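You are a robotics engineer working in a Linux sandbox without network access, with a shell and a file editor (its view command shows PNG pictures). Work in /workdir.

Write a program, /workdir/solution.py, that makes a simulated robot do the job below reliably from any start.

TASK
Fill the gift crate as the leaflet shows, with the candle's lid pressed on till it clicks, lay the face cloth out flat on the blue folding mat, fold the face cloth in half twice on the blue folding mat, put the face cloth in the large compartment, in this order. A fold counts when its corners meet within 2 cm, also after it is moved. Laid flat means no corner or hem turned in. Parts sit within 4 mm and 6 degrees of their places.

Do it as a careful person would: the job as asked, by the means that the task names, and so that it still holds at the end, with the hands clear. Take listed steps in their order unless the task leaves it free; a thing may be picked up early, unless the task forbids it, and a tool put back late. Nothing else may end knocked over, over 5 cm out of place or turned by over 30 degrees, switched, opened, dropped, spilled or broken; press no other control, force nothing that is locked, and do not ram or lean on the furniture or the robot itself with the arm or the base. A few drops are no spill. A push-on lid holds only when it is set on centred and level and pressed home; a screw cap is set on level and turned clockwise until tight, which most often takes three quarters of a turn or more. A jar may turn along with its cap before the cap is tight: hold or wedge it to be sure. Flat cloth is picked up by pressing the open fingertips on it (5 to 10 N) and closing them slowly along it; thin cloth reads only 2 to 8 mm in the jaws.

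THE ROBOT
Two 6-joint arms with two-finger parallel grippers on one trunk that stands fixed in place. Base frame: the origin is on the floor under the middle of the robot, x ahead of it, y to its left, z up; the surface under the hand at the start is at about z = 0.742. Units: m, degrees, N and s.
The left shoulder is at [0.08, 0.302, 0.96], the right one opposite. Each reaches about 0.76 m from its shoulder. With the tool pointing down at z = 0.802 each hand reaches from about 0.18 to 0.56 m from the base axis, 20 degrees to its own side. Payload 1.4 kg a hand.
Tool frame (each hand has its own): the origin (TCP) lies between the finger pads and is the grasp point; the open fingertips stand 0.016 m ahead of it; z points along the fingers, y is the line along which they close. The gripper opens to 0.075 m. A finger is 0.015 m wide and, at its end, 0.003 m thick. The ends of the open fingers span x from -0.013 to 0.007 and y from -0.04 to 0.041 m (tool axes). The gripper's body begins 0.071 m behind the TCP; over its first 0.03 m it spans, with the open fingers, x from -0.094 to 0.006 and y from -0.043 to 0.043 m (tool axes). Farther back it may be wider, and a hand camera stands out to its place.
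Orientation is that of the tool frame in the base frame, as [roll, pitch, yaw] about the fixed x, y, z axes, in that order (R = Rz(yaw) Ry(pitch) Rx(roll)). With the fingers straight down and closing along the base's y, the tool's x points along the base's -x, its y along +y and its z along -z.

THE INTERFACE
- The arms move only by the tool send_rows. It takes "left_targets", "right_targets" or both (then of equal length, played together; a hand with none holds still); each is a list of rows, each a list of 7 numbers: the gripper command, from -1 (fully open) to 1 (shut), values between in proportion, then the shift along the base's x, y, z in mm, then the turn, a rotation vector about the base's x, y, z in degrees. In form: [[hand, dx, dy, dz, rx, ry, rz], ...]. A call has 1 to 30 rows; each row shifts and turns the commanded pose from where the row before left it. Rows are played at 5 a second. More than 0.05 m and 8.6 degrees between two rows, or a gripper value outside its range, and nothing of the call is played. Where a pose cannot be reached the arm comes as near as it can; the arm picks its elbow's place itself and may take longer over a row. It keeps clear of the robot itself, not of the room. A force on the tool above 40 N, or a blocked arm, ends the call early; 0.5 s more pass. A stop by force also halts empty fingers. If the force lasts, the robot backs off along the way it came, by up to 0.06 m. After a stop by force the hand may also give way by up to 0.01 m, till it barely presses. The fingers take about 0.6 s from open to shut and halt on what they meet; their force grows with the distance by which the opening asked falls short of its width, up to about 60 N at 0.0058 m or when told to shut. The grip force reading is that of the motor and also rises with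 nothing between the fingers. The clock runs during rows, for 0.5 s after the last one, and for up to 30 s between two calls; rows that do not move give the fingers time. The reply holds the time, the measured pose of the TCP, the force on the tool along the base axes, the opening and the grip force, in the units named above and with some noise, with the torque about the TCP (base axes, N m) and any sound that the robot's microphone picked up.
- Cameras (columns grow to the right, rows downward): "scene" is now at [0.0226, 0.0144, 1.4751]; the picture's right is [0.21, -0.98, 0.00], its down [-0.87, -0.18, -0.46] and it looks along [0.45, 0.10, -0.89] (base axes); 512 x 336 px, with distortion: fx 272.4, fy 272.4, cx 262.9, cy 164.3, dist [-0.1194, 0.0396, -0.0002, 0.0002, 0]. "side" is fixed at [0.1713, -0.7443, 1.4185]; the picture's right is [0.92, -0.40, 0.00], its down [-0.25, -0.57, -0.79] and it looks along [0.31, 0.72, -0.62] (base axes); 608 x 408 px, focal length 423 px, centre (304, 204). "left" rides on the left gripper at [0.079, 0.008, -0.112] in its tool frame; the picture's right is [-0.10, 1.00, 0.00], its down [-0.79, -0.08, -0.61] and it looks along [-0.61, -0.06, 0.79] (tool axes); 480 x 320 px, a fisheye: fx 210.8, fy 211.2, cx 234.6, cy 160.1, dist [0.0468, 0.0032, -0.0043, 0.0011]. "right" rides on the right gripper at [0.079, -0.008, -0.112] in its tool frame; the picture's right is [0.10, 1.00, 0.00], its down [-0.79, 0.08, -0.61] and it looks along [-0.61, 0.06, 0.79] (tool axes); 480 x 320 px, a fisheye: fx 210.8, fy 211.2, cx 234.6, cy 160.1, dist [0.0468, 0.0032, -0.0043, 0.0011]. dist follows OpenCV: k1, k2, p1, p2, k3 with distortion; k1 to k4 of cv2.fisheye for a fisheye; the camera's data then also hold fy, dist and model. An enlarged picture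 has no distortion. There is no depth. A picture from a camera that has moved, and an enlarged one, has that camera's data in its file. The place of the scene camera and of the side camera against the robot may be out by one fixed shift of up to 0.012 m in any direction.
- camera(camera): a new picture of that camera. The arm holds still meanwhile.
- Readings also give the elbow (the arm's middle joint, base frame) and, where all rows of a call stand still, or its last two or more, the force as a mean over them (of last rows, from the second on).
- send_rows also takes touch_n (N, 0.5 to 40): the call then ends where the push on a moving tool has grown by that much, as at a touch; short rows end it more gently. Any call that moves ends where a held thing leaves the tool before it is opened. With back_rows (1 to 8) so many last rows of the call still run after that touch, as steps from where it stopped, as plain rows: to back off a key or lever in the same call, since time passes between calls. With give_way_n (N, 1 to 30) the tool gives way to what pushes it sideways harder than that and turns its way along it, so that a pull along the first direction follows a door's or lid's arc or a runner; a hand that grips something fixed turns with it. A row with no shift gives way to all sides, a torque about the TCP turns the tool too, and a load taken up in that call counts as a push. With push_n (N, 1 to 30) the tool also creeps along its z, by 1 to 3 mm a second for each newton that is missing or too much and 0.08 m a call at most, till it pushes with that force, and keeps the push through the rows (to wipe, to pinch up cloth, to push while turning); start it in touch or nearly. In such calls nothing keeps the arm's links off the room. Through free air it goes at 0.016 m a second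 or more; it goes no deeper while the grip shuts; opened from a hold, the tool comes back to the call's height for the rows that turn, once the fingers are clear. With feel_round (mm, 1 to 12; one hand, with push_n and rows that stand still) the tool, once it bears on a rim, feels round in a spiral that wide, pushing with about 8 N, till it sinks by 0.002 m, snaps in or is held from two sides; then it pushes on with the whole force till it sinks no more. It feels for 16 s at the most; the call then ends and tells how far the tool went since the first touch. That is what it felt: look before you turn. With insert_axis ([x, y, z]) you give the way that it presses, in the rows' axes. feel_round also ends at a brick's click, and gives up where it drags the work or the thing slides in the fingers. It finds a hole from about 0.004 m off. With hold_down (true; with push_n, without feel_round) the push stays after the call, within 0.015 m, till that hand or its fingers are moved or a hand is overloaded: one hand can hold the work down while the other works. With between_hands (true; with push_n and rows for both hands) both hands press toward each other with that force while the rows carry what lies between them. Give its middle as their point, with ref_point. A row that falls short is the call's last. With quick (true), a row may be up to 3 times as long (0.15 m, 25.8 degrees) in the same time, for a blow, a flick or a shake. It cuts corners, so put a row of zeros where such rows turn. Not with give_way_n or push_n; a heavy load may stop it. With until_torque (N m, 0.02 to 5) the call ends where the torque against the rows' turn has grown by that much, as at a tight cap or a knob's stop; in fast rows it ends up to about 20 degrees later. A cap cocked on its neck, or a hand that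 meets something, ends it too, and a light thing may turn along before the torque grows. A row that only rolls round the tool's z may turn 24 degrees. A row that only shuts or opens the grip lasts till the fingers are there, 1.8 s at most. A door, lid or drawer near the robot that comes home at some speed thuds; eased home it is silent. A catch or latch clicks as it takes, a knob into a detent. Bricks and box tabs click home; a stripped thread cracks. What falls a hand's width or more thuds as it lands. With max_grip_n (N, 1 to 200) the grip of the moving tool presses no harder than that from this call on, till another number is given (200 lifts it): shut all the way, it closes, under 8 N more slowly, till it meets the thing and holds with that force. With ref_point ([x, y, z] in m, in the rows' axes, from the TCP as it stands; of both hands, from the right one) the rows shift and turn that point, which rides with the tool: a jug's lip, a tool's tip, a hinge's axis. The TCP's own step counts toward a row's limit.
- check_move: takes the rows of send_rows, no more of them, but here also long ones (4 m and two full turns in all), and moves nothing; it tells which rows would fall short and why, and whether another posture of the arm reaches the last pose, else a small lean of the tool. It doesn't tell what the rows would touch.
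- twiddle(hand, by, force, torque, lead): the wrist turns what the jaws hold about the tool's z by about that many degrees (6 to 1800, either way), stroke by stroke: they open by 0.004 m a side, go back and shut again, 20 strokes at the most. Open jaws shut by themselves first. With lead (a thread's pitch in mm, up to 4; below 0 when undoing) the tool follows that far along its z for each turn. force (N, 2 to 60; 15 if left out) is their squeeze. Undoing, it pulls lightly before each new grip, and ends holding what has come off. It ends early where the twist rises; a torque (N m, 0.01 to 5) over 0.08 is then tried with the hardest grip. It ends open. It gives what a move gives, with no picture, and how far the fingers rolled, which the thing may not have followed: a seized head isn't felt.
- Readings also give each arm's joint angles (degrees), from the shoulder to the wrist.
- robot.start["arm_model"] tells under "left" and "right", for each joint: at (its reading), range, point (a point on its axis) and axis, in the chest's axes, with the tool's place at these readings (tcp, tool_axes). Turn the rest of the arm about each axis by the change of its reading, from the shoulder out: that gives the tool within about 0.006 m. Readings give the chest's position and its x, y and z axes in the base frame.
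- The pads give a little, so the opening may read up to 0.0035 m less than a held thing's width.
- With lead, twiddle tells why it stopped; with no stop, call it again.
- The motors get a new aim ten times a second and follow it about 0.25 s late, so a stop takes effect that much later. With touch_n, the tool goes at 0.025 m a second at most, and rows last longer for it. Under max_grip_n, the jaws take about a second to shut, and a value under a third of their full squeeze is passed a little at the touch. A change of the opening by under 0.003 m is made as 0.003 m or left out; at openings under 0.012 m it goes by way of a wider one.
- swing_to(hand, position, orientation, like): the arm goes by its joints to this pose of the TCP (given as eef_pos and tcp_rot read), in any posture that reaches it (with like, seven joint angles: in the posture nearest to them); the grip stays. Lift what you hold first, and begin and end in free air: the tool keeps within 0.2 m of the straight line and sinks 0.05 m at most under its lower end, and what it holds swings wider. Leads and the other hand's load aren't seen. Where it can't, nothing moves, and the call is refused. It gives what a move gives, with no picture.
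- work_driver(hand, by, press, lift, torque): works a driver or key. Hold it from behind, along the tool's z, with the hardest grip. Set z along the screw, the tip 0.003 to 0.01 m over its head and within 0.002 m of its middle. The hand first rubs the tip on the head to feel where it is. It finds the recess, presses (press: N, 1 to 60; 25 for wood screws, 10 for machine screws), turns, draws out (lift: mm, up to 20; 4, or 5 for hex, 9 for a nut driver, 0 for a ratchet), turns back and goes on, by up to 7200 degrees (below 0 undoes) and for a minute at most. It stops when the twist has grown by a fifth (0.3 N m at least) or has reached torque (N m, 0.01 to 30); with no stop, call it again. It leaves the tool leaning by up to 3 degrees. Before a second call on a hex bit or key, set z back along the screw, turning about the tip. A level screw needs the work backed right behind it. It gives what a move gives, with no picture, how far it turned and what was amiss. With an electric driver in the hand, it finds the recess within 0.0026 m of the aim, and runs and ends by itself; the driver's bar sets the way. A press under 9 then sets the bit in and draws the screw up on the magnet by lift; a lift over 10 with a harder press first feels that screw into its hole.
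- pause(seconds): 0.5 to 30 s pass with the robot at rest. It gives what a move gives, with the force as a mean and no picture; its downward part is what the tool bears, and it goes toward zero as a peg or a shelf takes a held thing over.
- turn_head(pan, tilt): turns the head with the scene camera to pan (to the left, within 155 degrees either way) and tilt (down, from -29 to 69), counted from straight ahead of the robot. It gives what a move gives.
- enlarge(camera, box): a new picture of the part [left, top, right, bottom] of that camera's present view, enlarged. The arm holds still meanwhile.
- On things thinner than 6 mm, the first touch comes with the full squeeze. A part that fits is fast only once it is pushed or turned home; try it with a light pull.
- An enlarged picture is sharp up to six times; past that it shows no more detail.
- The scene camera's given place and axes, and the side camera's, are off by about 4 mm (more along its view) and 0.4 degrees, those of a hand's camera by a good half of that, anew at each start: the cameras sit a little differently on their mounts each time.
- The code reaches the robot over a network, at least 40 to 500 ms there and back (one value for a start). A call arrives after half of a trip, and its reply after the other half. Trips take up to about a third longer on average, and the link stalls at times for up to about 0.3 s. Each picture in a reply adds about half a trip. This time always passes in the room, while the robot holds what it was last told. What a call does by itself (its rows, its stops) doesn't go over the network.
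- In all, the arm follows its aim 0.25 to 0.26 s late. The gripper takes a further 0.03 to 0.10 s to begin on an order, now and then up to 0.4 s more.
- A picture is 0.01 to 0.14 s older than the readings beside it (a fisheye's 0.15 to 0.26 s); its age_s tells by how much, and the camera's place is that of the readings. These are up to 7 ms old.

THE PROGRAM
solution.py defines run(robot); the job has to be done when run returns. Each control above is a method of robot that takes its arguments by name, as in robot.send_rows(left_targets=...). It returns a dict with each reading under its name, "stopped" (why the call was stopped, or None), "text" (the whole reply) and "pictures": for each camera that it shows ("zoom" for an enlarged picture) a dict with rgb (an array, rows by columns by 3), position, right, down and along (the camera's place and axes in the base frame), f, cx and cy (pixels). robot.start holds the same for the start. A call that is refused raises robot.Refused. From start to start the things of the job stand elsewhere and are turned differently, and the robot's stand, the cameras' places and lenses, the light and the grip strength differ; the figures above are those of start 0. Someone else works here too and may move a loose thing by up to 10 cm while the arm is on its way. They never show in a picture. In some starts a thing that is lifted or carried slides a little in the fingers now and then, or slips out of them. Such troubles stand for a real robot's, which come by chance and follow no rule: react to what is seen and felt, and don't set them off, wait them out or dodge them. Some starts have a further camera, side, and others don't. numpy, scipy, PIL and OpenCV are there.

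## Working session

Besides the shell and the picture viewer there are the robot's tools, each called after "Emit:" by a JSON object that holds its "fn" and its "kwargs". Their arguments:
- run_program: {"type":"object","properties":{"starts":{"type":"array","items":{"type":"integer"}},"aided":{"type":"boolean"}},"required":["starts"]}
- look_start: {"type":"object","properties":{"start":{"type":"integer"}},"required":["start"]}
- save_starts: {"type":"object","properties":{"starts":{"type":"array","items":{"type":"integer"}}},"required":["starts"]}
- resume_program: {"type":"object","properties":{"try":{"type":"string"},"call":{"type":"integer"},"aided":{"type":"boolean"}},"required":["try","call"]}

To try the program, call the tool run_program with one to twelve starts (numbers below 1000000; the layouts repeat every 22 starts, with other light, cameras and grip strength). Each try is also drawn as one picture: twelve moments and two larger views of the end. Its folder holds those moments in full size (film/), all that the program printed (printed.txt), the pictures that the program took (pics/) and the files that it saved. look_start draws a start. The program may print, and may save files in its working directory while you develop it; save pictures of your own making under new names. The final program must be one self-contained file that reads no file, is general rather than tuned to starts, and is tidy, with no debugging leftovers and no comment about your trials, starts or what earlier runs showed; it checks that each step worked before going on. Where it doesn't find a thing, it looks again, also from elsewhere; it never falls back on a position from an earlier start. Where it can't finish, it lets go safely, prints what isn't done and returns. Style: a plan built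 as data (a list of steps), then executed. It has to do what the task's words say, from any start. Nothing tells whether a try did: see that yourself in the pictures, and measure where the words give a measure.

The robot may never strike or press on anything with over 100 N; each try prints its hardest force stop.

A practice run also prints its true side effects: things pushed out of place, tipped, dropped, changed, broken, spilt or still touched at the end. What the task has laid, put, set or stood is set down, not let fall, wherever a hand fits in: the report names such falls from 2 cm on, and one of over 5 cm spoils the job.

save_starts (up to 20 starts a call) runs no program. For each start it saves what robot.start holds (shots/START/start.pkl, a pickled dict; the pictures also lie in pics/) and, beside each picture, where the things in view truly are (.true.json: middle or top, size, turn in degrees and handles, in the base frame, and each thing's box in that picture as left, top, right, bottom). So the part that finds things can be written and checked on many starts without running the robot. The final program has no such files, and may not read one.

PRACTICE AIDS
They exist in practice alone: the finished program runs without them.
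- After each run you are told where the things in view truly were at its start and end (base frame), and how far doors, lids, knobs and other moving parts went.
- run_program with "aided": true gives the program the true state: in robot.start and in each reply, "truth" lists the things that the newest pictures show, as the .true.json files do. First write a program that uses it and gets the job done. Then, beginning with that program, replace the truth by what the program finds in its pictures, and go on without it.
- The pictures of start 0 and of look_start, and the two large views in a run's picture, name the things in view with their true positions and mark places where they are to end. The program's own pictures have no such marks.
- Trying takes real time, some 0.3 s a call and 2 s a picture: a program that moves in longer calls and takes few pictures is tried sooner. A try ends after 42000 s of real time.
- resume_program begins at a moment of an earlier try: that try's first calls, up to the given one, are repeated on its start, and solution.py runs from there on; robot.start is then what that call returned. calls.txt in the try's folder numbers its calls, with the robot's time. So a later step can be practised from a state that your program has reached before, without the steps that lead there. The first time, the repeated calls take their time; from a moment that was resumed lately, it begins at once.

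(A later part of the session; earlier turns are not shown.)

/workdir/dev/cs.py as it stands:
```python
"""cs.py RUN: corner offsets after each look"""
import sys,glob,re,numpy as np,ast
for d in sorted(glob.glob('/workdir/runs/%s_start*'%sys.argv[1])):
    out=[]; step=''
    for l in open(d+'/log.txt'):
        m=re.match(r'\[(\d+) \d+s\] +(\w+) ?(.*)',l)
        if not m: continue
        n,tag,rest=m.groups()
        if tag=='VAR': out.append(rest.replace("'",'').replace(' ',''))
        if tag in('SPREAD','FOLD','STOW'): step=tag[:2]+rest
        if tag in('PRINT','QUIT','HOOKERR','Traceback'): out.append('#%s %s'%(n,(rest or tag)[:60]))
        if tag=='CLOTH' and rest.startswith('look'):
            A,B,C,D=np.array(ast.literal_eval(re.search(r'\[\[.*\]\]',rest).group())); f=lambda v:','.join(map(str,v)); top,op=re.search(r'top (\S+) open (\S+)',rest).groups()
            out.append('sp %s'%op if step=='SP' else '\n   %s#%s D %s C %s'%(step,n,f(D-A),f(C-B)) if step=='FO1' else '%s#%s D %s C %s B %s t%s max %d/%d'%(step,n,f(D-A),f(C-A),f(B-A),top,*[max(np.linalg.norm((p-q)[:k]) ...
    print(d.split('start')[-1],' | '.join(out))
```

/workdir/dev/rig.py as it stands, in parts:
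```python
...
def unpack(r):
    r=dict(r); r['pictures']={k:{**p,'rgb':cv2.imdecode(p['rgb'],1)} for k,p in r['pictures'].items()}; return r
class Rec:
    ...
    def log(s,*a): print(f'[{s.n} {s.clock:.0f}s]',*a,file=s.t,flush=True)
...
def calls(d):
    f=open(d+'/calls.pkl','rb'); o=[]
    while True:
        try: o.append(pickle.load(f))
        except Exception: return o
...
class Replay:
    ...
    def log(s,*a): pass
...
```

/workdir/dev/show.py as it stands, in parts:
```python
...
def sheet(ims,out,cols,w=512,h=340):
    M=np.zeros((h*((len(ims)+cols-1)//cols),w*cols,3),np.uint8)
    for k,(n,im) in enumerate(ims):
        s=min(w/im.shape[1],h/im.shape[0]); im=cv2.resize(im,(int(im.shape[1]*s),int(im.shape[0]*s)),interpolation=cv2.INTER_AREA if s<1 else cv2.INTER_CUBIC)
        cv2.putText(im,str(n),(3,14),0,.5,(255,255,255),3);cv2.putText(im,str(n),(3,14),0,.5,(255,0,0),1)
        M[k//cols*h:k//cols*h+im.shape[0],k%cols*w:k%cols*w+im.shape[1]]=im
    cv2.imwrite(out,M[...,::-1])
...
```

Emit:
{"fn": "run_program", "kwargs": {"starts": [199,203,205,206,208,210,211,213,214,216,219,221], "aided": true}}

```text
start 199: the program ran to its end; ended at 151 s after 109 calls; force stops 0; side effects: none; picture: runs/020_start199/film.png
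truly, at the start (base frame, m): crate divider middle [0.518, -0.563, 0.771], turned -19.0 degrees; cork insert middle [0.735, -0.475, 0.753], turned -21.0 degrees; shower gel bottle middle [0.674, 0.194, 0.781], turned 164.0 degrees; lotion bottle middle [0.609, 0.199, 0.781], turned 159.0 degrees; lip balm stick middle [0.59, 0.278, 0.774], turned 96.0 degrees; bath salts jar middle [0.764, 0.165, 0.771], turned 20.0 degrees; travel candle middle [0.686, -0.052, 0.762], turned -70.0 degrees; candle lid middle [0.553, 0.367, 0.746], turned -74.0 degrees; face cloth middle [0.386, 0.28, 0.762], its own corners [[0.428, 0.344, 0.748], [0.336, 0.302, 0.743], [0.338, 0.146, 0.743], [0.487, 0.314, 0.745]], 33% lying open; blue folding mat top [0.48, -0.085, 0.742], turned -90.0 degrees; large compartment top [0.445, -0.38, 0.745], turned -90.0 degrees; gift crate middle [0.48, -0.38, 0.763], turned -90.0 degrees
truly, at the end (base frame, m): crate divider middle [0.518, -0.563, 0.771], turned -19.0 degrees; cork insert middle [0.735, -0.475, 0.753], turned -21.0 degrees; shower gel bottle middle [0.674, 0.194, 0.781], turned 164.0 degrees; lotion bottle middle [0.609, 0.199, 0.781], turned 159.0 degrees; lip balm stick middle [0.59, 0.278, 0.774], turned 96.0 degrees; bath salts jar middle [0.764, 0.165, 0.771], turned 20.0 degrees; travel candle middle [0.686, -0.052, 0.762], turned -70.0 degrees; candle lid middle [0.553, 0.367, 0.746], turned -74.0 degrees; face cloth middle [0.44, -0.365, 0.758], its own corners [[0.379, -0.287, 0.753], [0.387, -0.296, 0.749], [0.353, -0.342, 0.751], [0.393, -0.287, 0.77]], 29% lying open; blue folding mat top [0.48, -0.085, 0.742], turned -90.0 degrees; large compartment top [0.445, -0.38, 0.745], turned -90.0 degrees; gift crate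 middle [0.48, -0.38, 0.763], turned -90.0 degrees; divider holder middle [0.518, -0.563, 0.748], turned -19.0 degrees; purple ribbon spool middle [0.438, 0.845, 0.77], turned -90.0 degrees; red ribbon spool middle [0.49, 0.845, 0.77], turned -90.0 degrees

start 203: the program ran to its end; ended at 151 s after 112 calls; force stops 0; side effects: none; picture: runs/020_start203/film.png
truly, at the start (base frame, m): crate divider middle [0.431, -0.557, 0.771], turned 18.0 degrees; cork insert middle [0.651, -0.485, 0.753], turned 31.0 degrees; shower gel bottle middle [0.52, 0.181, 0.781], turned -59.0 degrees; lotion bottle middle [0.526, 0.246, 0.781], turned 22.0 degrees; lip balm stick middle [0.532, 0.124, 0.774], turned 76.0 degrees; bath salts jar middle [0.586, 0.14, 0.771], turned -144.0 degrees; travel candle middle [0.46, 0.131, 0.762], turned -120.0 degrees; candle lid middle [0.451, 0.233, 0.746], turned -2.0 degrees; face cloth middle [0.263, 0.195, 0.761], its own corners [[0.291, 0.268, 0.747], [0.21, 0.211, 0.743], [0.222, 0.062, 0.745], [0.36, 0.241, 0.745]], 33% lying open; blue folding mat top [0.38, -0.085, 0.742], turned -90.0 degrees; large compartment top [0.345, -0.38, 0.745], turned -90.0 degrees; gift crate middle [0.38, -0.38, 0.763], turned -90.0 degrees; leaflet middle [0.732, -0.106, 0.873], turned -89.0 degrees; divider holder middle [0.431, -0.557, 0.748], turned 18.0 degrees
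truly, at the end (base frame, m): crate divider middle [0.431, -0.557, 0.771], turned 18.0 degrees; cork insert middle [0.651, -0.485, 0.753], turned 31.0 degrees; shower gel bottle middle [0.52, 0.181, 0.781], turned -59.0 degrees; lotion bottle middle [0.526, 0.246, 0.781], turned 22.0 degrees; lip balm stick middle [0.532, 0.124, 0.774], turned 76.0 degrees; bath salts jar middle [0.586, 0.14, 0.771], turned -144.0 degrees; travel candle middle [0.46, 0.131, 0.762], turned -120.0 degrees; candle lid middle [0.451, 0.233, 0.746], turned -2.0 degrees; face cloth middle [0.349, -0.36, 0.759], its own corners [[0.279, -0.29, 0.753], [0.288, -0.292, 0.749], [0.265, -0.329, 0.749], [0.3, -0.287, 0.768]], 28% lying open; blue folding mat top [0.38, -0.085, 0.742], turned -90.0 degrees; large compartment top [0.345, -0.38, 0.745], turned -90.0 degrees; gift crate middle [0.38, -0.38, 0.763], turned -90.0 degrees; divider holder middle [0.431, -0.557, 0.748], turned 18.0 degrees; purple ribbon spool middle [0.338, 0.845, 0.77], turned -90.0 degrees; spool holder middle [0.39, 0.845, 0.747], turned 0.0 degrees

start 205: the program ran to its end; ended at 163 s after 108 calls; force stops 0; side effects: none; picture: runs/020_start205/film.png
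truly, at the start (base frame, m): crate divider middle [0.467, -0.516, 0.771], turned 16.0 degrees; cork insert middle [0.721, -0.439, 0.753], turned -53.0 degrees; shower gel bottle middle [0.657, 0.296, 0.781], turned 41.0 degrees; lotion bottle middle [0.585, 0.409, 0.781], turned 53.0 degrees; lip balm stick middle [0.567, 0.256, 0.774], turned -76.0 degrees; bath salts jar middle [0.603, 0.209, 0.771], turned 86.0 degrees; travel candle middle [0.696, 0.026, 0.762], turned -3.0 degrees; candle lid middle [0.526, 0.198, 0.746], turned 0.0 degrees; face cloth middle [0.367, 0.273, 0.762], its own corners [[0.399, 0.346, 0.743], [0.318, 0.29, 0.743], [0.327, 0.138, 0.743], [0.47, 0.311, 0.744]], 33% lying open; blue folding mat top [0.48, -0.035, 0.742], turned -90.0 degrees; large compartment top [0.445, -0.33, 0.745], turned -90.0 degrees; gift crate middle [0.48, -0.33, 0.763], turned -90.0 degrees
truly, at the end (base frame, m): crate divider middle [0.467, -0.516, 0.771], turned 16.0 degrees; cork insert middle [0.721, -0.439, 0.753], turned -53.0 degrees; shower gel bottle middle [0.657, 0.296, 0.781], turned 41.0 degrees; lotion bottle middle [0.585, 0.409, 0.781], turned 53.0 degrees; lip balm stick middle [0.567, 0.256, 0.774], turned -76.0 degrees; bath salts jar middle [0.603, 0.209, 0.771], turned 86.0 degrees; travel candle middle [0.696, 0.026, 0.762], turned -3.0 degrees; candle lid middle [0.526, 0.198, 0.746], turned 0.0 degrees; face cloth middle [0.444, -0.312, 0.758], its own corners [[0.377, -0.242, 0.754], [0.376, -0.245, 0.749], [0.353, -0.293, 0.751], [0.394, -0.24, 0.762]], 29% lying open; blue folding mat top [0.48, -0.035, 0.742], turned -90.0 degrees; large compartment top [0.445, -0.33, 0.745], turned -90.0 degrees; divider holder middle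 [0.467, -0.516, 0.748], turned 16.0 degrees; gift crate middle [0.48, -0.33, 0.763], turned -90.0 degrees

start 206: the program ran to its end; ended at 178 s after 108 calls; force stops 0; side effects: none; picture: runs/020_start206/film.png
truly, at the start (base frame, m): crate divider middle [0.357, -0.397, 0.771], turned -17.0 degrees; cork insert middle [0.623, -0.045, 0.754], turned -89.0 degrees; shower gel bottle middle [0.52, 0.392, 0.781], turned -69.0 degrees; lotion bottle middle [0.432, 0.498, 0.781], turned -128.0 degrees; lip balm stick middle [0.631, 0.284, 0.774], turned -153.0 degrees; bath salts jar middle [0.499, 0.302, 0.771], turned 121.0 degrees; travel candle middle [0.334, 0.51, 0.762], turned 164.0 degrees; candle lid middle [0.569, 0.304, 0.746], turned -107.0 degrees; face cloth middle [0.335, 0.345, 0.761], its own corners [[0.353, 0.419, 0.745], [0.28, 0.351, 0.743], [0.327, 0.204, 0.745], [0.426, 0.41, 0.744]], 34% lying open; blue folding mat top [0.43, 0.065, 0.742], turned -90.0 degrees; large compartment top [0.395, -0.23, 0.745], turned -90.0 degrees; gift crate middle [0.43, -0.23, 0.763], turned -90.0 degrees; divider holder middle [0.357, -0.397, 0.748], turned -17.0 degrees
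truly, at the end (base frame, m): crate divider middle [0.357, -0.397, 0.771], turned -17.0 degrees; cork insert middle [0.623, -0.045, 0.754], turned -89.0 degrees; shower gel bottle middle [0.52, 0.392, 0.781], turned -69.0 degrees; lotion bottle middle [0.432, 0.498, 0.781], turned -128.0 degrees; lip balm stick middle [0.631, 0.284, 0.774], turned -153.0 degrees; bath salts jar middle [0.499, 0.302, 0.771], turned 121.0 degrees; travel candle middle [0.334, 0.51, 0.762], turned 164.0 degrees; candle lid middle [0.569, 0.304, 0.746], turned -107.0 degrees; face cloth middle [0.391, -0.219, 0.759], its own corners [[0.321, -0.149, 0.754], [0.321, -0.155, 0.749], [0.302, -0.209, 0.763], [0.346, -0.141, 0.761]], 29% lying open; blue folding mat top [0.43, 0.065, 0.742], turned -90.0 degrees; large compartment top [0.395, -0.23, 0.745], turned -90.0 degrees; divider holder middle [0.357, -0.397, 0.748], turned -17.0 degrees; gift crate middle [0.43, -0.23, 0.763], turned -90.0 degrees

start 208: the program ran to its end; ended at 178 s after 108 calls; force stops 0; side effects: none; picture: runs/020_start208/film.png
truly, at the start (base frame, m): crate divider middle [0.47, -0.513, 0.771], turned -11.0 degrees; cork insert middle [0.757, -0.342, 0.753], turned -124.0 degrees; shower gel bottle middle [0.688, 0.084, 0.781], turned -81.0 degrees; lotion bottle middle [0.603, 0.291, 0.781], turned 101.0 degrees; lip balm stick middle [0.694, -0.013, 0.774], turned 128.0 degrees; bath salts jar middle [0.577, 0.389, 0.771], turned 108.0 degrees; travel candle middle [0.544, 0.177, 0.762], turned -53.0 degrees; candle lid middle [0.662, 0.281, 0.746], turned 7.0 degrees; face cloth middle [0.364, 0.276, 0.763], its own corners [[0.399, 0.346, 0.743], [0.321, 0.289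, 0.743], [0.329, 0.142, 0.743], [0.469, 0.309, 0.745]], 32% lying open; blue folding mat top [0.48, -0.035, 0.742], turned -90.0 degrees; large compartment top [0.445, -0.33, 0.745], turned -90.0 degrees; gift crate middle [0.48, -0.33, 0.763], turned -90.0 degrees
truly, at the end (base frame, m): crate divider middle [0.47, -0.513, 0.771], turned -11.0 degrees; cork insert middle [0.757, -0.342, 0.753], turned -124.0 degrees; shower gel bottle middle [0.688, 0.084, 0.781], turned -81.0 degrees; lotion bottle middle [0.603, 0.291, 0.781], turned 101.0 degrees; lip balm stick middle [0.694, -0.013, 0.774], turned 128.0 degrees; bath salts jar middle [0.577, 0.389, 0.771], turned 108.0 degrees; travel candle middle [0.544, 0.177, 0.762], turned -53.0 degrees; candle lid middle [0.662, 0.281, 0.746], turned 7.0 degrees; face cloth middle [0.444, -0.314, 0.758], its own corners [[0.384, -0.256, 0.76], [0.389, -0.237, 0.752], [0.358, -0.263, 0.75], [0.383, -0.254, 0.768]], 30% lying open; blue folding mat top [0.48, -0.035, 0.742], turned -90.0 degrees; large compartment top [0.445, -0.33, 0.745], turned -90.0 degrees; divider holder middle [0.47, -0.513, 0.748], turned -11.0 degrees; gift crate middle [0.48, -0.33, 0.763], turned -90.0 degrees

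start 210: the program ran to its end; ended at 169 s after 108 calls; force stops 0; side effects: none; picture: runs/020_start210/film.png
truly, at the start (base frame, m): crate divider middle [0.447, -0.521, 0.771], turned -8.0 degrees; cork insert middle [0.686, -0.339, 0.753], turned 105.0 degrees; shower gel bottle middle [0.441, 0.378, 0.781], turned -121.0 degrees; lotion bottle middle [0.64, 0.155, 0.781], turned -164.0 degrees; lip balm stick middle [0.505, 0.224, 0.774], turned 20.0 degrees; bath salts jar middle [0.554, 0.254, 0.771], turned -170.0 degrees; travel candle middle [0.624, 0.378, 0.762], turned -57.0 degrees; candle lid middle [0.585, 0.179, 0.746], turned -90.0 degrees; face cloth middle [0.379, 0.256, 0.761], its own corners [[0.405, 0.329, 0.745], [0.327, 0.268, 0.743], [0.358, 0.115, 0.745], [0.478, 0.307, 0.745]], 33% lying open; blue folding mat top [0.43, -0.035, 0.742], turned -90.0 degrees; large compartment top [0.395, -0.33, 0.745], turned -90.0 degrees; gift crate middle [0.43, -0.33, 0.763], turned -90.0 degrees
truly, at the end (base frame, m): crate divider middle [0.447, -0.521, 0.771], turned -8.0 degrees; cork insert middle [0.686, -0.339, 0.753], turned 105.0 degrees; shower gel bottle middle [0.441, 0.378, 0.781], turned -121.0 degrees; lotion bottle middle [0.64, 0.155, 0.781], turned -164.0 degrees; lip balm stick middle [0.505, 0.224, 0.774], turned 20.0 degrees; bath salts jar middle [0.554, 0.254, 0.771], turned -170.0 degrees; travel candle middle [0.624, 0.378, 0.762], turned -57.0 degrees; candle lid middle [0.585, 0.179, 0.746], turned -90.0 degrees; face cloth middle [0.393, -0.306, 0.758], its own corners [[0.316, -0.237, 0.753], [0.316, -0.243, 0.749], [0.317, -0.273, 0.749], [0.346, -0.241, 0.769]], 28% lying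 open; blue folding mat top [0.43, -0.035, 0.742], turned -90.0 degrees; large compartment top [0.395, -0.33, 0.745], turned -90.0 degrees; divider holder middle [0.447, -0.521, 0.748], turned -8.0 degrees; gift crate middle [0.43, -0.33, 0.763], turned -90.0 degrees; yellow ribbon spool middle [0.336, 0.895, 0.77], turned -90.0 degrees

start 211: the program ran to its end; ended at 197 s after 125 calls; force stops 0; side effects: none; picture: runs/020_start211/film.png
truly, at the start (base frame, m): crate divider middle [0.524, -0.565, 0.771], turned -5.0 degrees; cork insert middle [0.786, -0.465, 0.753], turned -167.0 degrees; shower gel bottle middle [0.522, 0.387, 0.781], turned -131.0 degrees; lotion bottle middle [0.713, 0.278, 0.781], turned 52.0 degrees; lip balm stick middle [0.703, 0.21, 0.774], turned 68.0 degrees; bath salts jar middle [0.656, 0.131, 0.771], turned -142.0 degrees; travel candle middle [0.592, 0.277, 0.762], turned -68.0 degrees; candle lid middle [0.719, -0.077, 0.746], turned -7.0 degrees; face cloth middle [0.48, 0.156, 0.761], its own corners [[0.507, 0.229, 0.747], [0.427, 0.169, 0.743], [0.452, 0.016, 0.745], [0.577, 0.206, 0.747]], 34% lying open; blue folding mat top [0.53, -0.085, 0.742], turned -90.0 degrees; large compartment top [0.495, -0.38, 0.745], turned -90.0 degrees; gift crate middle [0.53, -0.38, 0.763], turned -90.0 degrees
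truly, at the end (base frame, m): crate divider middle [0.524, -0.565, 0.771], turned -5.0 degrees; cork insert middle [0.786, -0.465, 0.753], turned -167.0 degrees; shower gel bottle middle [0.522, 0.387, 0.781], turned -131.0 degrees; lotion bottle middle [0.713, 0.278, 0.781], turned 52.0 degrees; lip balm stick middle [0.703, 0.21, 0.774], turned 68.0 degrees; bath salts jar middle [0.656, 0.131, 0.771], turned -142.0 degrees; travel candle middle [0.592, 0.277, 0.762], turned -68.0 degrees; candle lid middle [0.719, -0.077, 0.746], turned -7.0 degrees; face cloth middle [0.529, -0.091, 0.745], its own corners [[0.389, 0.045, 0.745], [0.396, -0.234, 0.745], [0.671, -0.221, 0.749], [0.657, 0.046, 0.756]], 100% lying open; blue folding mat top [0.53, -0.085, 0.742], turned -90.0 degrees; large compartment top [0.495, -0.38, 0.745], turned -90.0 degrees; gift crate middle [0.53, -0.38, 0.763], turned -90.0 degrees; leaflet middle [0.862, -0.043, 0.873], turned -87.0 degrees; divider holder middle [0.524, -0.565, 0.748], turned -5.0 degrees

start 213: the program ran to its end; ended at 194 s after 138 calls; force stops 0; side effects: face cloth is still touched; picture: runs/020_start213/film.png
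truly, at the start (base frame, m): crate divider middle [0.37, -0.395, 0.771], turned 25.0 degrees; cork insert middle [0.616, -0.265, 0.753], turned -85.0 degrees; shower gel bottle middle [0.654, 0.181, 0.781], turned 132.0 degrees; lotion bottle middle [0.712, 0.244, 0.781], turned 22.0 degrees; lip balm stick middle [0.694, 0.373, 0.774], turned -142.0 degrees; bath salts jar middle [0.471, 0.449, 0.771], turned -6.0 degrees; travel candle middle [0.496, 0.292, 0.762], turned 90.0 degrees; candle lid middle [0.591, 0.34, 0.746], turned -40.0 degrees; face cloth middle [0.313, 0.328, 0.762], its own corners [[0.33, 0.402, 0.743], [0.26, 0.329, 0.743], [0.316, 0.188, 0.745], [0.394, 0.396, 0.746]], 33% lying open; blue folding mat top [0.43, 0.065, 0.742], turned -90.0 degrees; large compartment top [0.395, -0.23, 0.745], turned -90.0 degrees; gift crate middle [0.43, -0.23, 0.763], turned -90.0 degrees; divider holder middle [0.37, -0.395, 0.748], turned 25.0 degrees
truly, at the end (base frame, m): crate divider middle [0.37, -0.395, 0.771], turned 25.0 degrees; cork insert middle [0.616, -0.265, 0.753], turned -85.0 degrees; shower gel bottle middle [0.654, 0.181, 0.781], turned 132.0 degrees; lotion bottle middle [0.712, 0.244, 0.781], turned 22.0 degrees; lip balm stick middle [0.694, 0.373, 0.774], turned -142.0 degrees; bath salts jar middle [0.471, 0.449, 0.771], turned -6.0 degrees; travel candle middle [0.496, 0.292, 0.762], turned 90.0 degrees; candle lid middle [0.591, 0.34, 0.746], turned -40.0 degrees; face cloth middle [0.482, 0.058, 0.76], its own corners [[0.449, 0.192, 0.745], [0.446, -0.079, 0.745], [0.405, -0.078, 0.749], [0.412, 0.197, 0.745]], 47% lying open; blue folding mat top [0.43, 0.065, 0.742], turned -90.0 degrees; large compartment top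 [0.395, -0.23, 0.745], turned -90.0 degrees; gift crate middle [0.43, -0.23, 0.763], turned -90.0 degrees; leaflet middle [0.839, -0.009, 0.873], turned -90.0 degrees; divider holder middle [0.37, -0.395, 0.748], turned 25.0 degrees

start 214: the program ran to its end; ended at 196 s after 115 calls; force stops 0; side effects: none; picture: runs/020_start214/film.png
truly, at the start (base frame, m): crate divider middle [0.441, -0.536, 0.771], turned 16.0 degrees; cork insert middle [0.72, -0.48, 0.753], turned 91.0 degrees; shower gel bottle middle [0.628, 0.219, 0.781], turned 54.0 degrees; lotion bottle middle [0.685, 0.044, 0.781], turned 51.0 degrees; lip balm stick middle [0.568, 0.139, 0.774], turned 83.0 degrees; bath salts jar middle [0.55, 0.219, 0.771], turned 166.0 degrees; travel candle middle [0.668, 0.104, 0.762], turned -144.0 degrees; candle lid middle [0.722, 0.223, 0.746], turned 1.0 degrees; face cloth middle [0.352, 0.164, 0.761], its own corners [[0.389, 0.231, 0.747], [0.3, 0.182, 0.743], [0.311, 0.024, 0.744], [0.451, 0.208, 0.744]], 33% lying open; blue folding mat top [0.48, -0.085, 0.742], turned -90.0 degrees; large compartment top [0.445, -0.38, 0.745], turned -90.0 degrees; gift crate middle [0.48, -0.38, 0.763], turned -90.0 degrees
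truly, at the end (base frame, m): crate divider middle [0.441, -0.536, 0.771], turned 16.0 degrees; cork insert middle [0.72, -0.48, 0.753], turned 91.0 degrees; shower gel bottle middle [0.628, 0.219, 0.781], turned 54.0 degrees; lotion bottle middle [0.685, 0.044, 0.781], turned 51.0 degrees; lip balm stick middle [0.568, 0.139, 0.774], turned 83.0 degrees; bath salts jar middle [0.55, 0.219, 0.771], turned 166.0 degrees; travel candle middle [0.668, 0.104, 0.762], turned -144.0 degrees; candle lid middle [0.722, 0.223, 0.746], turned 1.0 degrees; face cloth middle [0.543, -0.092, 0.748], its own corners [[0.472, 0.038, 0.745], [0.497, -0.235, 0.745], [0.477, -0.225, 0.745], [0.474, 0.046, 0.749]], 51% lying open; blue folding mat top [0.48, -0.085, 0.742], turned -90.0 degrees; large compartment top [0.445, -0.38, 0.745], turned -90.0 degrees; gift crate middle [0.48, -0.38, 0.763], turned -90.0 degrees; leaflet middle [0.82, -0.093, 0.873], turned -89.0 degrees; divider holder middle [0.441, -0.536, 0.748], turned 16.0 degrees

start 216: the program ran to its end; ended at 192 s after 129 calls; force stops 0; side effects: none; picture: runs/020_start216/film.png
truly, at the start (base frame, m): crate divider middle [0.381, -0.426, 0.771], turned 18.0 degrees; cork insert middle [0.617, -0.228, 0.753], turned -86.0 degrees; shower gel bottle middle [0.676, 0.306, 0.781], turned 138.0 degrees; lotion bottle middle [0.706, 0.385, 0.781], turned 106.0 degrees; lip balm stick middle [0.473, 0.322, 0.774], turned -75.0 degrees; bath salts jar middle [0.518, 0.416, 0.771], turned 121.0 degrees; travel candle middle [0.625, 0.124, 0.762], turned 118.0 degrees; candle lid middle [0.608, 0.432, 0.746], turned -34.0 degrees; face cloth middle [0.32, 0.368, 0.762], its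 own corners [[0.359, 0.428, 0.743], [0.27, 0.386, 0.743], [0.28, 0.232, 0.745], [0.42, 0.409, 0.744]], 33% lying open; blue folding mat top [0.43, 0.065, 0.742], turned -90.0 degrees; large compartment top [0.395, -0.23, 0.745], turned -90.0 degrees; gift crate middle [0.43, -0.23, 0.763], turned -90.0 degrees; divider holder middle [0.381, -0.426, 0.748], turned 18.0 degrees
truly, at the end (base frame, m): crate divider middle [0.381, -0.426, 0.771], turned 18.0 degrees; cork insert middle [0.617, -0.228, 0.753], turned -86.0 degrees; shower gel bottle middle [0.676, 0.306, 0.781], turned 138.0 degrees; lotion bottle middle [0.706, 0.385, 0.781], turned 106.0 degrees; lip balm stick middle [0.473, 0.322, 0.774], turned -75.0 degrees; bath salts jar middle [0.518, 0.416, 0.771], turned 121.0 degrees; travel candle middle [0.625, 0.124, 0.762], turned 118.0 degrees; candle lid middle [0.608, 0.432, 0.746], turned -34.0 degrees; face cloth middle [0.395, -0.227, 0.759], its own corners [[0.309, -0.189, 0.761], [0.336, -0.171, 0.749], [0.333, -0.156, 0.749], [0.338, -0.149, 0.75]], 29% lying open; blue folding mat top [0.43, 0.065, 0.742], turned -90.0 degrees; large compartment top [0.395, -0.23, 0.745], turned -90.0 degrees; divider holder middle [0.381, -0.426, 0.748], turned 18.0 degrees; gift crate middle [0.43, -0.23, 0.763], turned -90.0 degrees

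start 219: the program ran to its end; ended at 191 s after 100 calls; force stops 0; side effects: face cloth is still touched; picture: runs/020_start219/film.png
truly, at the start (base frame, m): crate divider middle [0.474, -0.491, 0.771], turned -22.0 degrees; cork insert middle [0.755, -0.397, 0.753], turned -78.0 degrees; shower gel bottle middle [0.549, 0.341, 0.781], turned 152.0 degrees; lotion bottle middle [0.511, 0.183, 0.781], turned 102.0 degrees; lip balm stick middle [0.535, 0.277, 0.774], turned 120.0 degrees; bath salts jar middle [0.662, -0.02, 0.772], turned 156.0 degrees; travel candle middle [0.612, 0.417, 0.762], turned -137.0 degrees; candle lid middle [0.625, 0.207, 0.746], turned -61.0 degrees; face cloth middle [0.368, 0.223, 0.762], its own corners [[0.378, 0.301, 0.748], [0.313, 0.224, 0.743], [0.368, 0.081, 0.745], [0.445, 0.296, 0.744]], 33% lying open; blue folding mat top [0.48, -0.035, 0.742], turned -90.0 degrees; large compartment top [0.445, -0.33, 0.745], turned -90.0 degrees; gift crate middle [0.48, -0.33, 0.763], turned -90.0 degrees
truly, at the end (base frame, m): crate divider middle [0.474, -0.491, 0.771], turned -22.0 degrees; cork insert middle [0.755, -0.397, 0.753], turned -78.0 degrees; shower gel bottle middle [0.549, 0.341, 0.781], turned 152.0 degrees; lotion bottle middle [0.511, 0.183, 0.781], turned 102.0 degrees; lip balm stick middle [0.535, 0.277, 0.774], turned 120.0 degrees; bath salts jar middle [0.662, -0.02, 0.772], turned 156.0 degrees; travel candle middle [0.612, 0.417, 0.762], turned -137.0 degrees; candle lid middle [0.625, 0.207, 0.746], turned -61.0 degrees; face cloth middle [0.444, -0.325, 0.76], its own corners [[0.383, -0.251, 0.753], [0.378, -0.258, 0.749], [0.358, -0.302, 0.749], [0.395, -0.249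, 0.759]], 26% lying open; blue folding mat top [0.48, -0.035, 0.742], turned -90.0 degrees; large compartment top [0.445, -0.33, 0.745], turned -90.0 degrees; gift crate middle [0.48, -0.33, 0.763], turned -90.0 degrees; divider holder middle [0.474, -0.491, 0.748], turned -22.0 degrees

start 221: the program ran to its end; ended at 149 s after 109 calls; force stops 0; side effects: none; picture: runs/020_start221/film.png
truly, at the start (base frame, m): crate divider middle [0.518, -0.563, 0.771], turned -19.0 degrees; cork insert middle [0.735, -0.475, 0.753], turned -21.0 degrees; shower gel bottle middle [0.674, 0.194, 0.781], turned 164.0 degrees; lotion bottle middle [0.609, 0.199, 0.781], turned 159.0 degrees; lip balm stick middle [0.59, 0.278, 0.774], turned 96.0 degrees; bath salts jar middle [0.764, 0.165, 0.771], turned 20.0 degrees; travel candle middle [0.686, -0.052, 0.762], turned -70.0 degrees; candle lid middle [0.553, 0.367, 0.746], turned -74.0 degrees; face cloth middle [0.386, 0.28, 0.762], its own corners [[0.428, 0.344, 0.748], [0.336, 0.302, 0.743], [0.338, 0.146, 0.743], [0.487, 0.314, 0.745]], 33% lying open; blue folding mat top [0.48, -0.085, 0.742], turned -90.0 degrees; large compartment top [0.445, -0.38, 0.745], turned -90.0 degrees; gift crate middle [0.48, -0.38, 0.763], turned -90.0 degrees
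truly, at the end (base frame, m): crate divider middle [0.518, -0.563, 0.771], turned -19.0 degrees; cork insert middle [0.735, -0.475, 0.753], turned -21.0 degrees; shower gel bottle middle [0.674, 0.194, 0.781], turned 164.0 degrees; lotion bottle middle [0.609, 0.199, 0.781], turned 159.0 degrees; lip balm stick middle [0.59, 0.278, 0.774], turned 96.0 degrees; bath salts jar middle [0.764, 0.165, 0.771], turned 20.0 degrees; travel candle middle [0.686, -0.052, 0.762], turned -70.0 degrees; candle lid middle [0.553, 0.367, 0.746], turned -74.0 degrees; face cloth middle [0.451, -0.376, 0.759], its own corners [[0.387, -0.287, 0.759], [0.373, -0.337, 0.749], [0.371, -0.364, 0.749], [0.406, -0.297, 0.756]], 31% lying open; blue folding mat top [0.48, -0.085, 0.742], turned -90.0 degrees; large compartment top [0.445, -0.38, 0.745], turned -90.0 degrees; gift crate middle [0.48, -0.38, 0.763], turned -90.0 degrees; divider holder middle [0.518, -0.563, 0.748], turned -19.0 degrees; purple ribbon spool middle [0.438, 0.845, 0.77], turned -90.0 degrees
```

```bash
cd /workdir/dev; cp -r ../src ../src_020; python3 cs.py 020 | sed 's/ | #[0-9]* All steps are done.//'; python3 cv.py 020 FO1 | cut -c1-18,70-220; for s in 199 203 205 219 221; do grep -h -A0 -E "CLOTH hung" ../runs/020_start$s/log.txt; done; grep -h "pinched r o" ../runs/020_start*/log.txt | cut -c1-70 | head -0
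```

```text
199 {lean2:0} | sp 0.33 | sp 0.99 | 
   FO1#73 D 8,-9,20 C -16,8,2 | FO2#91 D 11,1,18 C -21,-52,-5 B 8,-8,-5 t31 max 61/66 | ST#109 D 14,0,17 C -26,-55,-2 B 8,-9,-4 t37 max 68/70
203 {} | sp 0.33 | sp 0.99 | 
   FO1#78 D 17,8,14 C -9,12,9 | FO2#97 D 21,7,8 C 11,-52,-7 B 9,-7,-6 t34 max 59/61 | ST#112 D 21,3,15 C -14,-39,-4 B 9,-2,-4 t35 max 54/57
205 {lean2:-40} | sp 0.33 | sp 1.0 | 
   FO1#73 D 8,-3,6 C 1,8,6 | FO2#91 D 16,-1,7 C -24,-54,-3 B 1,-6,-5 t34 max 66/67 | ST#108 D 17,2,8 C -24,-51,-3 B -1,-3,-5 t38 max 67/67
206 {} | sp 0.34 | sp 0.99 | 
   FO1#74 D 9,1,18 C -5,10,10 | FO2#90 D 21,14,6 C -18,-67,-6 B 0,-9,-5 t33 max 89/90 | ST#108 D 25,8,7 C -19,-60,9 B 0,-6,-5 t38 max 80/81
208 {lean2:0} | sp 0.32 | sp 0.99 | 
   FO1#75 D -15,-3,12 C -12,3,3 | FO2#90 D -4,-1,10 C -24,-18,-7 B 8,26,-9 t31 max 54/54 | ST#108 D -1,2,8 C -26,-7,-10 B 5,19,-8 t32 max 40/40
210 {lean2:-40} | sp 0.33 | sp 0.99 | 
   FO1#75 D 18,-4,11 C 1,5,6 | FO2#90 D 22,-3,15 C 5,-53,-4 B 2,-9,-4 t30 max 53/56 | ST#108 D 30,-4,16 C 1,-36,-4 B 0,-6,-4 t37 max 43/47
211 {inset2:0.095} | sp 0.34 | sp 0.99 | 
   FO1#73 D 56,6,17 C 39,8,27 | #73 Could not fold the face cloth in half: the corners of the fa | sp 0.45 | sp 0.54 | sp 1.0 | #125 QUIT
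213 {width2:0.038} | sp 0.33 | sp 1.0 | 
   FO1#73 D 0,-4,6 C 0,4,14 | #78 face cloth: the jaws did not get hold of it | FO2#83 D 0,-4,6 C 1,-255,14 B 1,-261,1 t28 max 261/261 | #83 Could not fold the face cloth in half again: the corners of  | sp 0.49 | sp 0.55 | sp 0.53 | #138 QUIT
214 {width2:0.038} | sp 0.33 | sp 1.0 | 
   FO1#76 D -7,2,2 C -15,0,0 | #82 face cloth: the jaws did not get hold of it | FO2#87 D -6,0,3 C -20,-251,0 B -4,-259,0 t25 max 259/259 | #87 Could not fold the face cloth in half again: the corners of  | sp 0.49 | sp 0.51 | #115 QUIT
216 {width2:0.064} | sp 0.33 | sp 1.0 | sp 1.0 | 
   FO1#98 D 6,4,-10 C -7,0,-10 | FO2#114 D 20,32,-17 C 20,26,-17 B 38,1,-18 t36 max 38/42 | #129 QUIT
219 {} | sp 0.33 | sp 1.0 | 
   FO1#73 D -3,-5,5 C 1,1,6 | FO2#91 D 4,-1,6 C -21,-59,-2 B -1,-12,-2 t31 max 63/63 | #100 QUIT
221 {} | sp 0.33 | sp 1.0 | 
   FO1#74 D 12,-10,7 C 4,-1,5 | FO2#91 D 22,-16,7 C -8,-89,2 B -1,-49,0 t34 max 89/89 | ST#109 D 19,-10,-3 C -16,-77,-10 B -14,-50,-10 t45 max 78/79
199 l o 3.1/2.9 bi4,0,-30    z 20 end-tip -21,16   base-tip -29,25   base 4,-7     0,0      -2,-3    res 8,-9,20      49/-5/40 -39/15/10
199 r o 2.4/2.4 bi8,-2,-29   z 17 end-tip -45,-17  base-tip -29,-25  base 9,-4     0,0      3,0      res -16,8,2      -56/-5/25 21/15/2
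203 l o 4.0/4.0 bi6,-6,-30   z 16 end-tip -21,27   base-tip -38,19   base 13,-8    -4,0     -9,-7    res 17,8,14      52/-5/25 -36/10/17
203 r o 2.9/2.5 bi1,-4,-31   z 15 end-tip -40,-14  base-tip -31,-26  base 15,-5    0,0      0,-1     res -9,12,9      -42/-5/10 34/5/2
205 l o 3.2/2.4 bi0,4,-31    z 15 end-tip -20,22   base-tip -28,25   base 11,-3    0,0      -4,-1    res 8,-3,6       45/-5/40 -29/20/10
205 r o 2.6/2.4 bi3,0,-32    z 15 end-tip -27,-16  base-tip -28,-24  base 8,-1     0,0      0,1      res 1,8,6        -57/-5/25 31/15/2
206 l o 4.8/4.5 bi3,3,-31    z 17 end-tip -30,24   base-tip -39,23   base 8,-2     -3,0     -11,-1   res 9,1,18       51/-5/25 -27/15/2
206 r o 2.6/2.2 bi4,0,-33    z 14 end-tip -23,-15  base-tip -18,-25  base 6,-1     0,0      9,-1     res -5,10,10     -55/-5/17 33/20/10
208 l o 6.2/5.9 bi9,5,-31    z 17 end-tip -45,26   base-tip -30,29   base 9,-1     0,0      -3,-3    res -15,-3,12    49/-5/40 -30/20/10
208 r o 2.8/2.5 bi2,3,-31    z 18 end-tip -46,-20  base-tip -34,-23  base 7,2      0,0      -3,4     res -12,3,3      -57/-5/25 31/15/10
210 l o 2.4/1.7 bi6,-5,-31   z 17 end-tip -8,16    base-tip -26,20   base 7,-11    0,0      -2,-3    res 18,-4,11     45/-5/32 -36/15/10
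210 r o 2.7/2.7 bi7,-9,-31   z 13 end-tip -26,-15  base-tip -27,-20  base 14,-8    0,0      -3,3     res 1,5,6        -43/-5/17 34/15/2
211 l o 5.3/3.1 bi6,-2,-27   z 18 end-tip 13,39    base-tip -43,33   base 4,-7     -4,0     -14,-4   res 56,6,17      64/-5/47 -44/14/2
211 r o 2.5/2.2 bi1,-5,-29   z 15 end-tip 12,-21   base-tip -27,-29  base 10,-5    0,0      1,2      res 39,8,27      -72/-5/32 36/14/2
213 l o 2.6/2.3 bi5,0,-32    z 15 end-tip -24,20   base-tip -24,24   base 7,-5     0,0      -3,-1    res 0,-4,6       50/-5/32 -29/15/2
213 r o 2.8/2.9 bi9,0,-31    z 15 end-tip -25,-23  base-tip -25,-27  base 11,-4    0,0      3,-1     res 0,4,14       -54/-5/17 31/15/10
214 l o 2.2/2.2 bi2,-5,-29   z 21 end-tip -41,22   base-tip -34,20   base 5,-8     0,0      -5,-8    res -7,2,2       48/-5/47 -37/15/10
214 r o 2.2/2.2 bi8,-7,-30   z 14 end-tip -41,-23  base-tip -26,-23  base 9,-5     0,0      3,-1     res -15,0,0      -55/-5/25 23/15/2
216 l o 2.7/2.4 bi1,0,-33    z 13 end-tip -28,21   base-tip -22,25   base 13,-1    0,0      0,0      res -6,-4,10     50/-5/25 -35/15/2
216 r o 2.7/2.7 bi0,1,-31    z 14 end-tip -23,-25  base-tip -30,-25  base 11,1     0,0      0,-1     res 7,0,10       -54/-5/17 34/15/10
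219 l o 3.0/2.6 bi9,2,-30    z 16 end-tip -28,22   base-tip -25,27   base 11,-4    0,0      -1,-2    res -3,-5,5      30/-5/47 -40/15/2
219 r o 2.3/2.3 bi1,0,-32    z 15 end-tip -26,-24  base-tip -27,-25  base 10,-2    0,1      1,-1     res 1,1,6        -59/-5/17 29/15/10
221 l o 5.0/1.8 bi5,0,-31    z 19 end-tip -12,16   base-tip -24,26   base 6,-5     0,0      0,0      res 12,-10,7     47/-5/40 -38/15/10
221 r o 2.9/2.6 bi4,-3,-33   z 17 end-tip -24,-23  base-tip -28,-22  base 9,-3     0,0      -2,1     res 4,-1,5       -56/-5/25 22/15/2
[81 114s]  CLOTH hung [[-113, 143, 27], [-104, 129, 24], [-125, 109, 50], [-100, 169, 39]] top 180 open 0.11
[87 118s]  CLOTH hung [[-117, 152, 27], [-101, 135, 23], [-109, 98, 47], [-96, 175, 41]] top 175 open 0.13
[81 123s]  CLOTH hung [[-141, 147, 30], [-140, 128, 29], [-153, 110, 60], [-123, 168, 43]] top 174 open 0.12
[81 152s]  CLOTH hung [[-126, 141, 22], [-120, 117, 22], [-123, 89, 49], [-123, 147, 37]] top 172 open 0.12
[81 114s]  CLOTH hung [[-146, 135, 21], [-139, 103, 54], [-141, 88, 70], [-125, 163, 48]] top 180 open 0.12
```

```bash
cd /workdir/dev && cat > sp.py <<'E'
"""sp.py RUN STEP cols w h starts…: the peek pictures of a step (skips wide views)"""
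from rig import *
from show import sheet
import re
run,want,cols,w,h,*starts=sys.argv[1:]; ims=[]
for d in starts:
    step=''; ns=[]
    for l in open('/workdir/runs/%s_start%s/log.txt'%(run,d)):
        m=re.match(r'\[(\d+) \d+s\] +(\w+) ?(.*)',l)
        if not m: continue
        n,tag,rest=m.groups()
        if tag in('SPREAD','FOLD','STOW'): step=tag[:2]+rest
        if tag=='CLOTH' and step==want.split(':')[0] and rest[:3] in (want.split(':')[1:] or [rest[:3]]): ns.append(int(n))
    C=calls('/workdir/runs/%s_start%s'%(run,d)); ims+=[(f'{d} #{c[2]["n"]}',list(unpack(c[2])['pictures'].values())[0]['rgb']) for c in C if c[2]['n'] in ns and c[2]['pictures']]
sheet(ims,'/workdir/view/a.png',int(cols),int(w),int(h))
E
python3 sp.py 020 FO2 5 300 250 199 203 205 219 221
```

```text
(no output)
```

View /workdir/view/a.png

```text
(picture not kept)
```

```bash
cd /workdir/dev
python3 - <<'E'
from rig import *
from show import sheet
import re
ims=[]
for d,h in(('199',1),('203',1),('208',0),('208',1),('214',1),('205',1),('219',1),('213',0),('210',0),('221',0)):
    step=''; ns=[]
    for l in open('/workdir/runs/020_start%s/log.txt'%d):
        m=re.match(r'\[(\d+) \d+s\] +(\w+) ?(.*)',l)
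        if not m: continue
        n,tag,rest=m.groups()
        if tag in('SPREAD','FOLD','STOW'): step=tag[:2]+rest
        if tag=='CLOTH' and step=='FO1' and rest[:3] in('pin','car','rel'): ns.append(int(n)-1+h)
    for c in calls('/workdir/runs/020_start'+d):
        if c[2]['n'] in ns:
            im=list(unpack(c[2])['pictures'].values())[0]['rgb']; H,W=im.shape[:2]
            k=ns.index(c[2]['n']); im=im[int(H*.1):int(H*.75),int(W*.17):int(W*.83)] if k<2 else im[:int(H*.65),int(W*.17):int(W*.83)]
            ims.append((d+'lr'[h],im))
sheet(ims,'/workdir/view/a.png',6,260,250)
E
```

```text
(no output)
```

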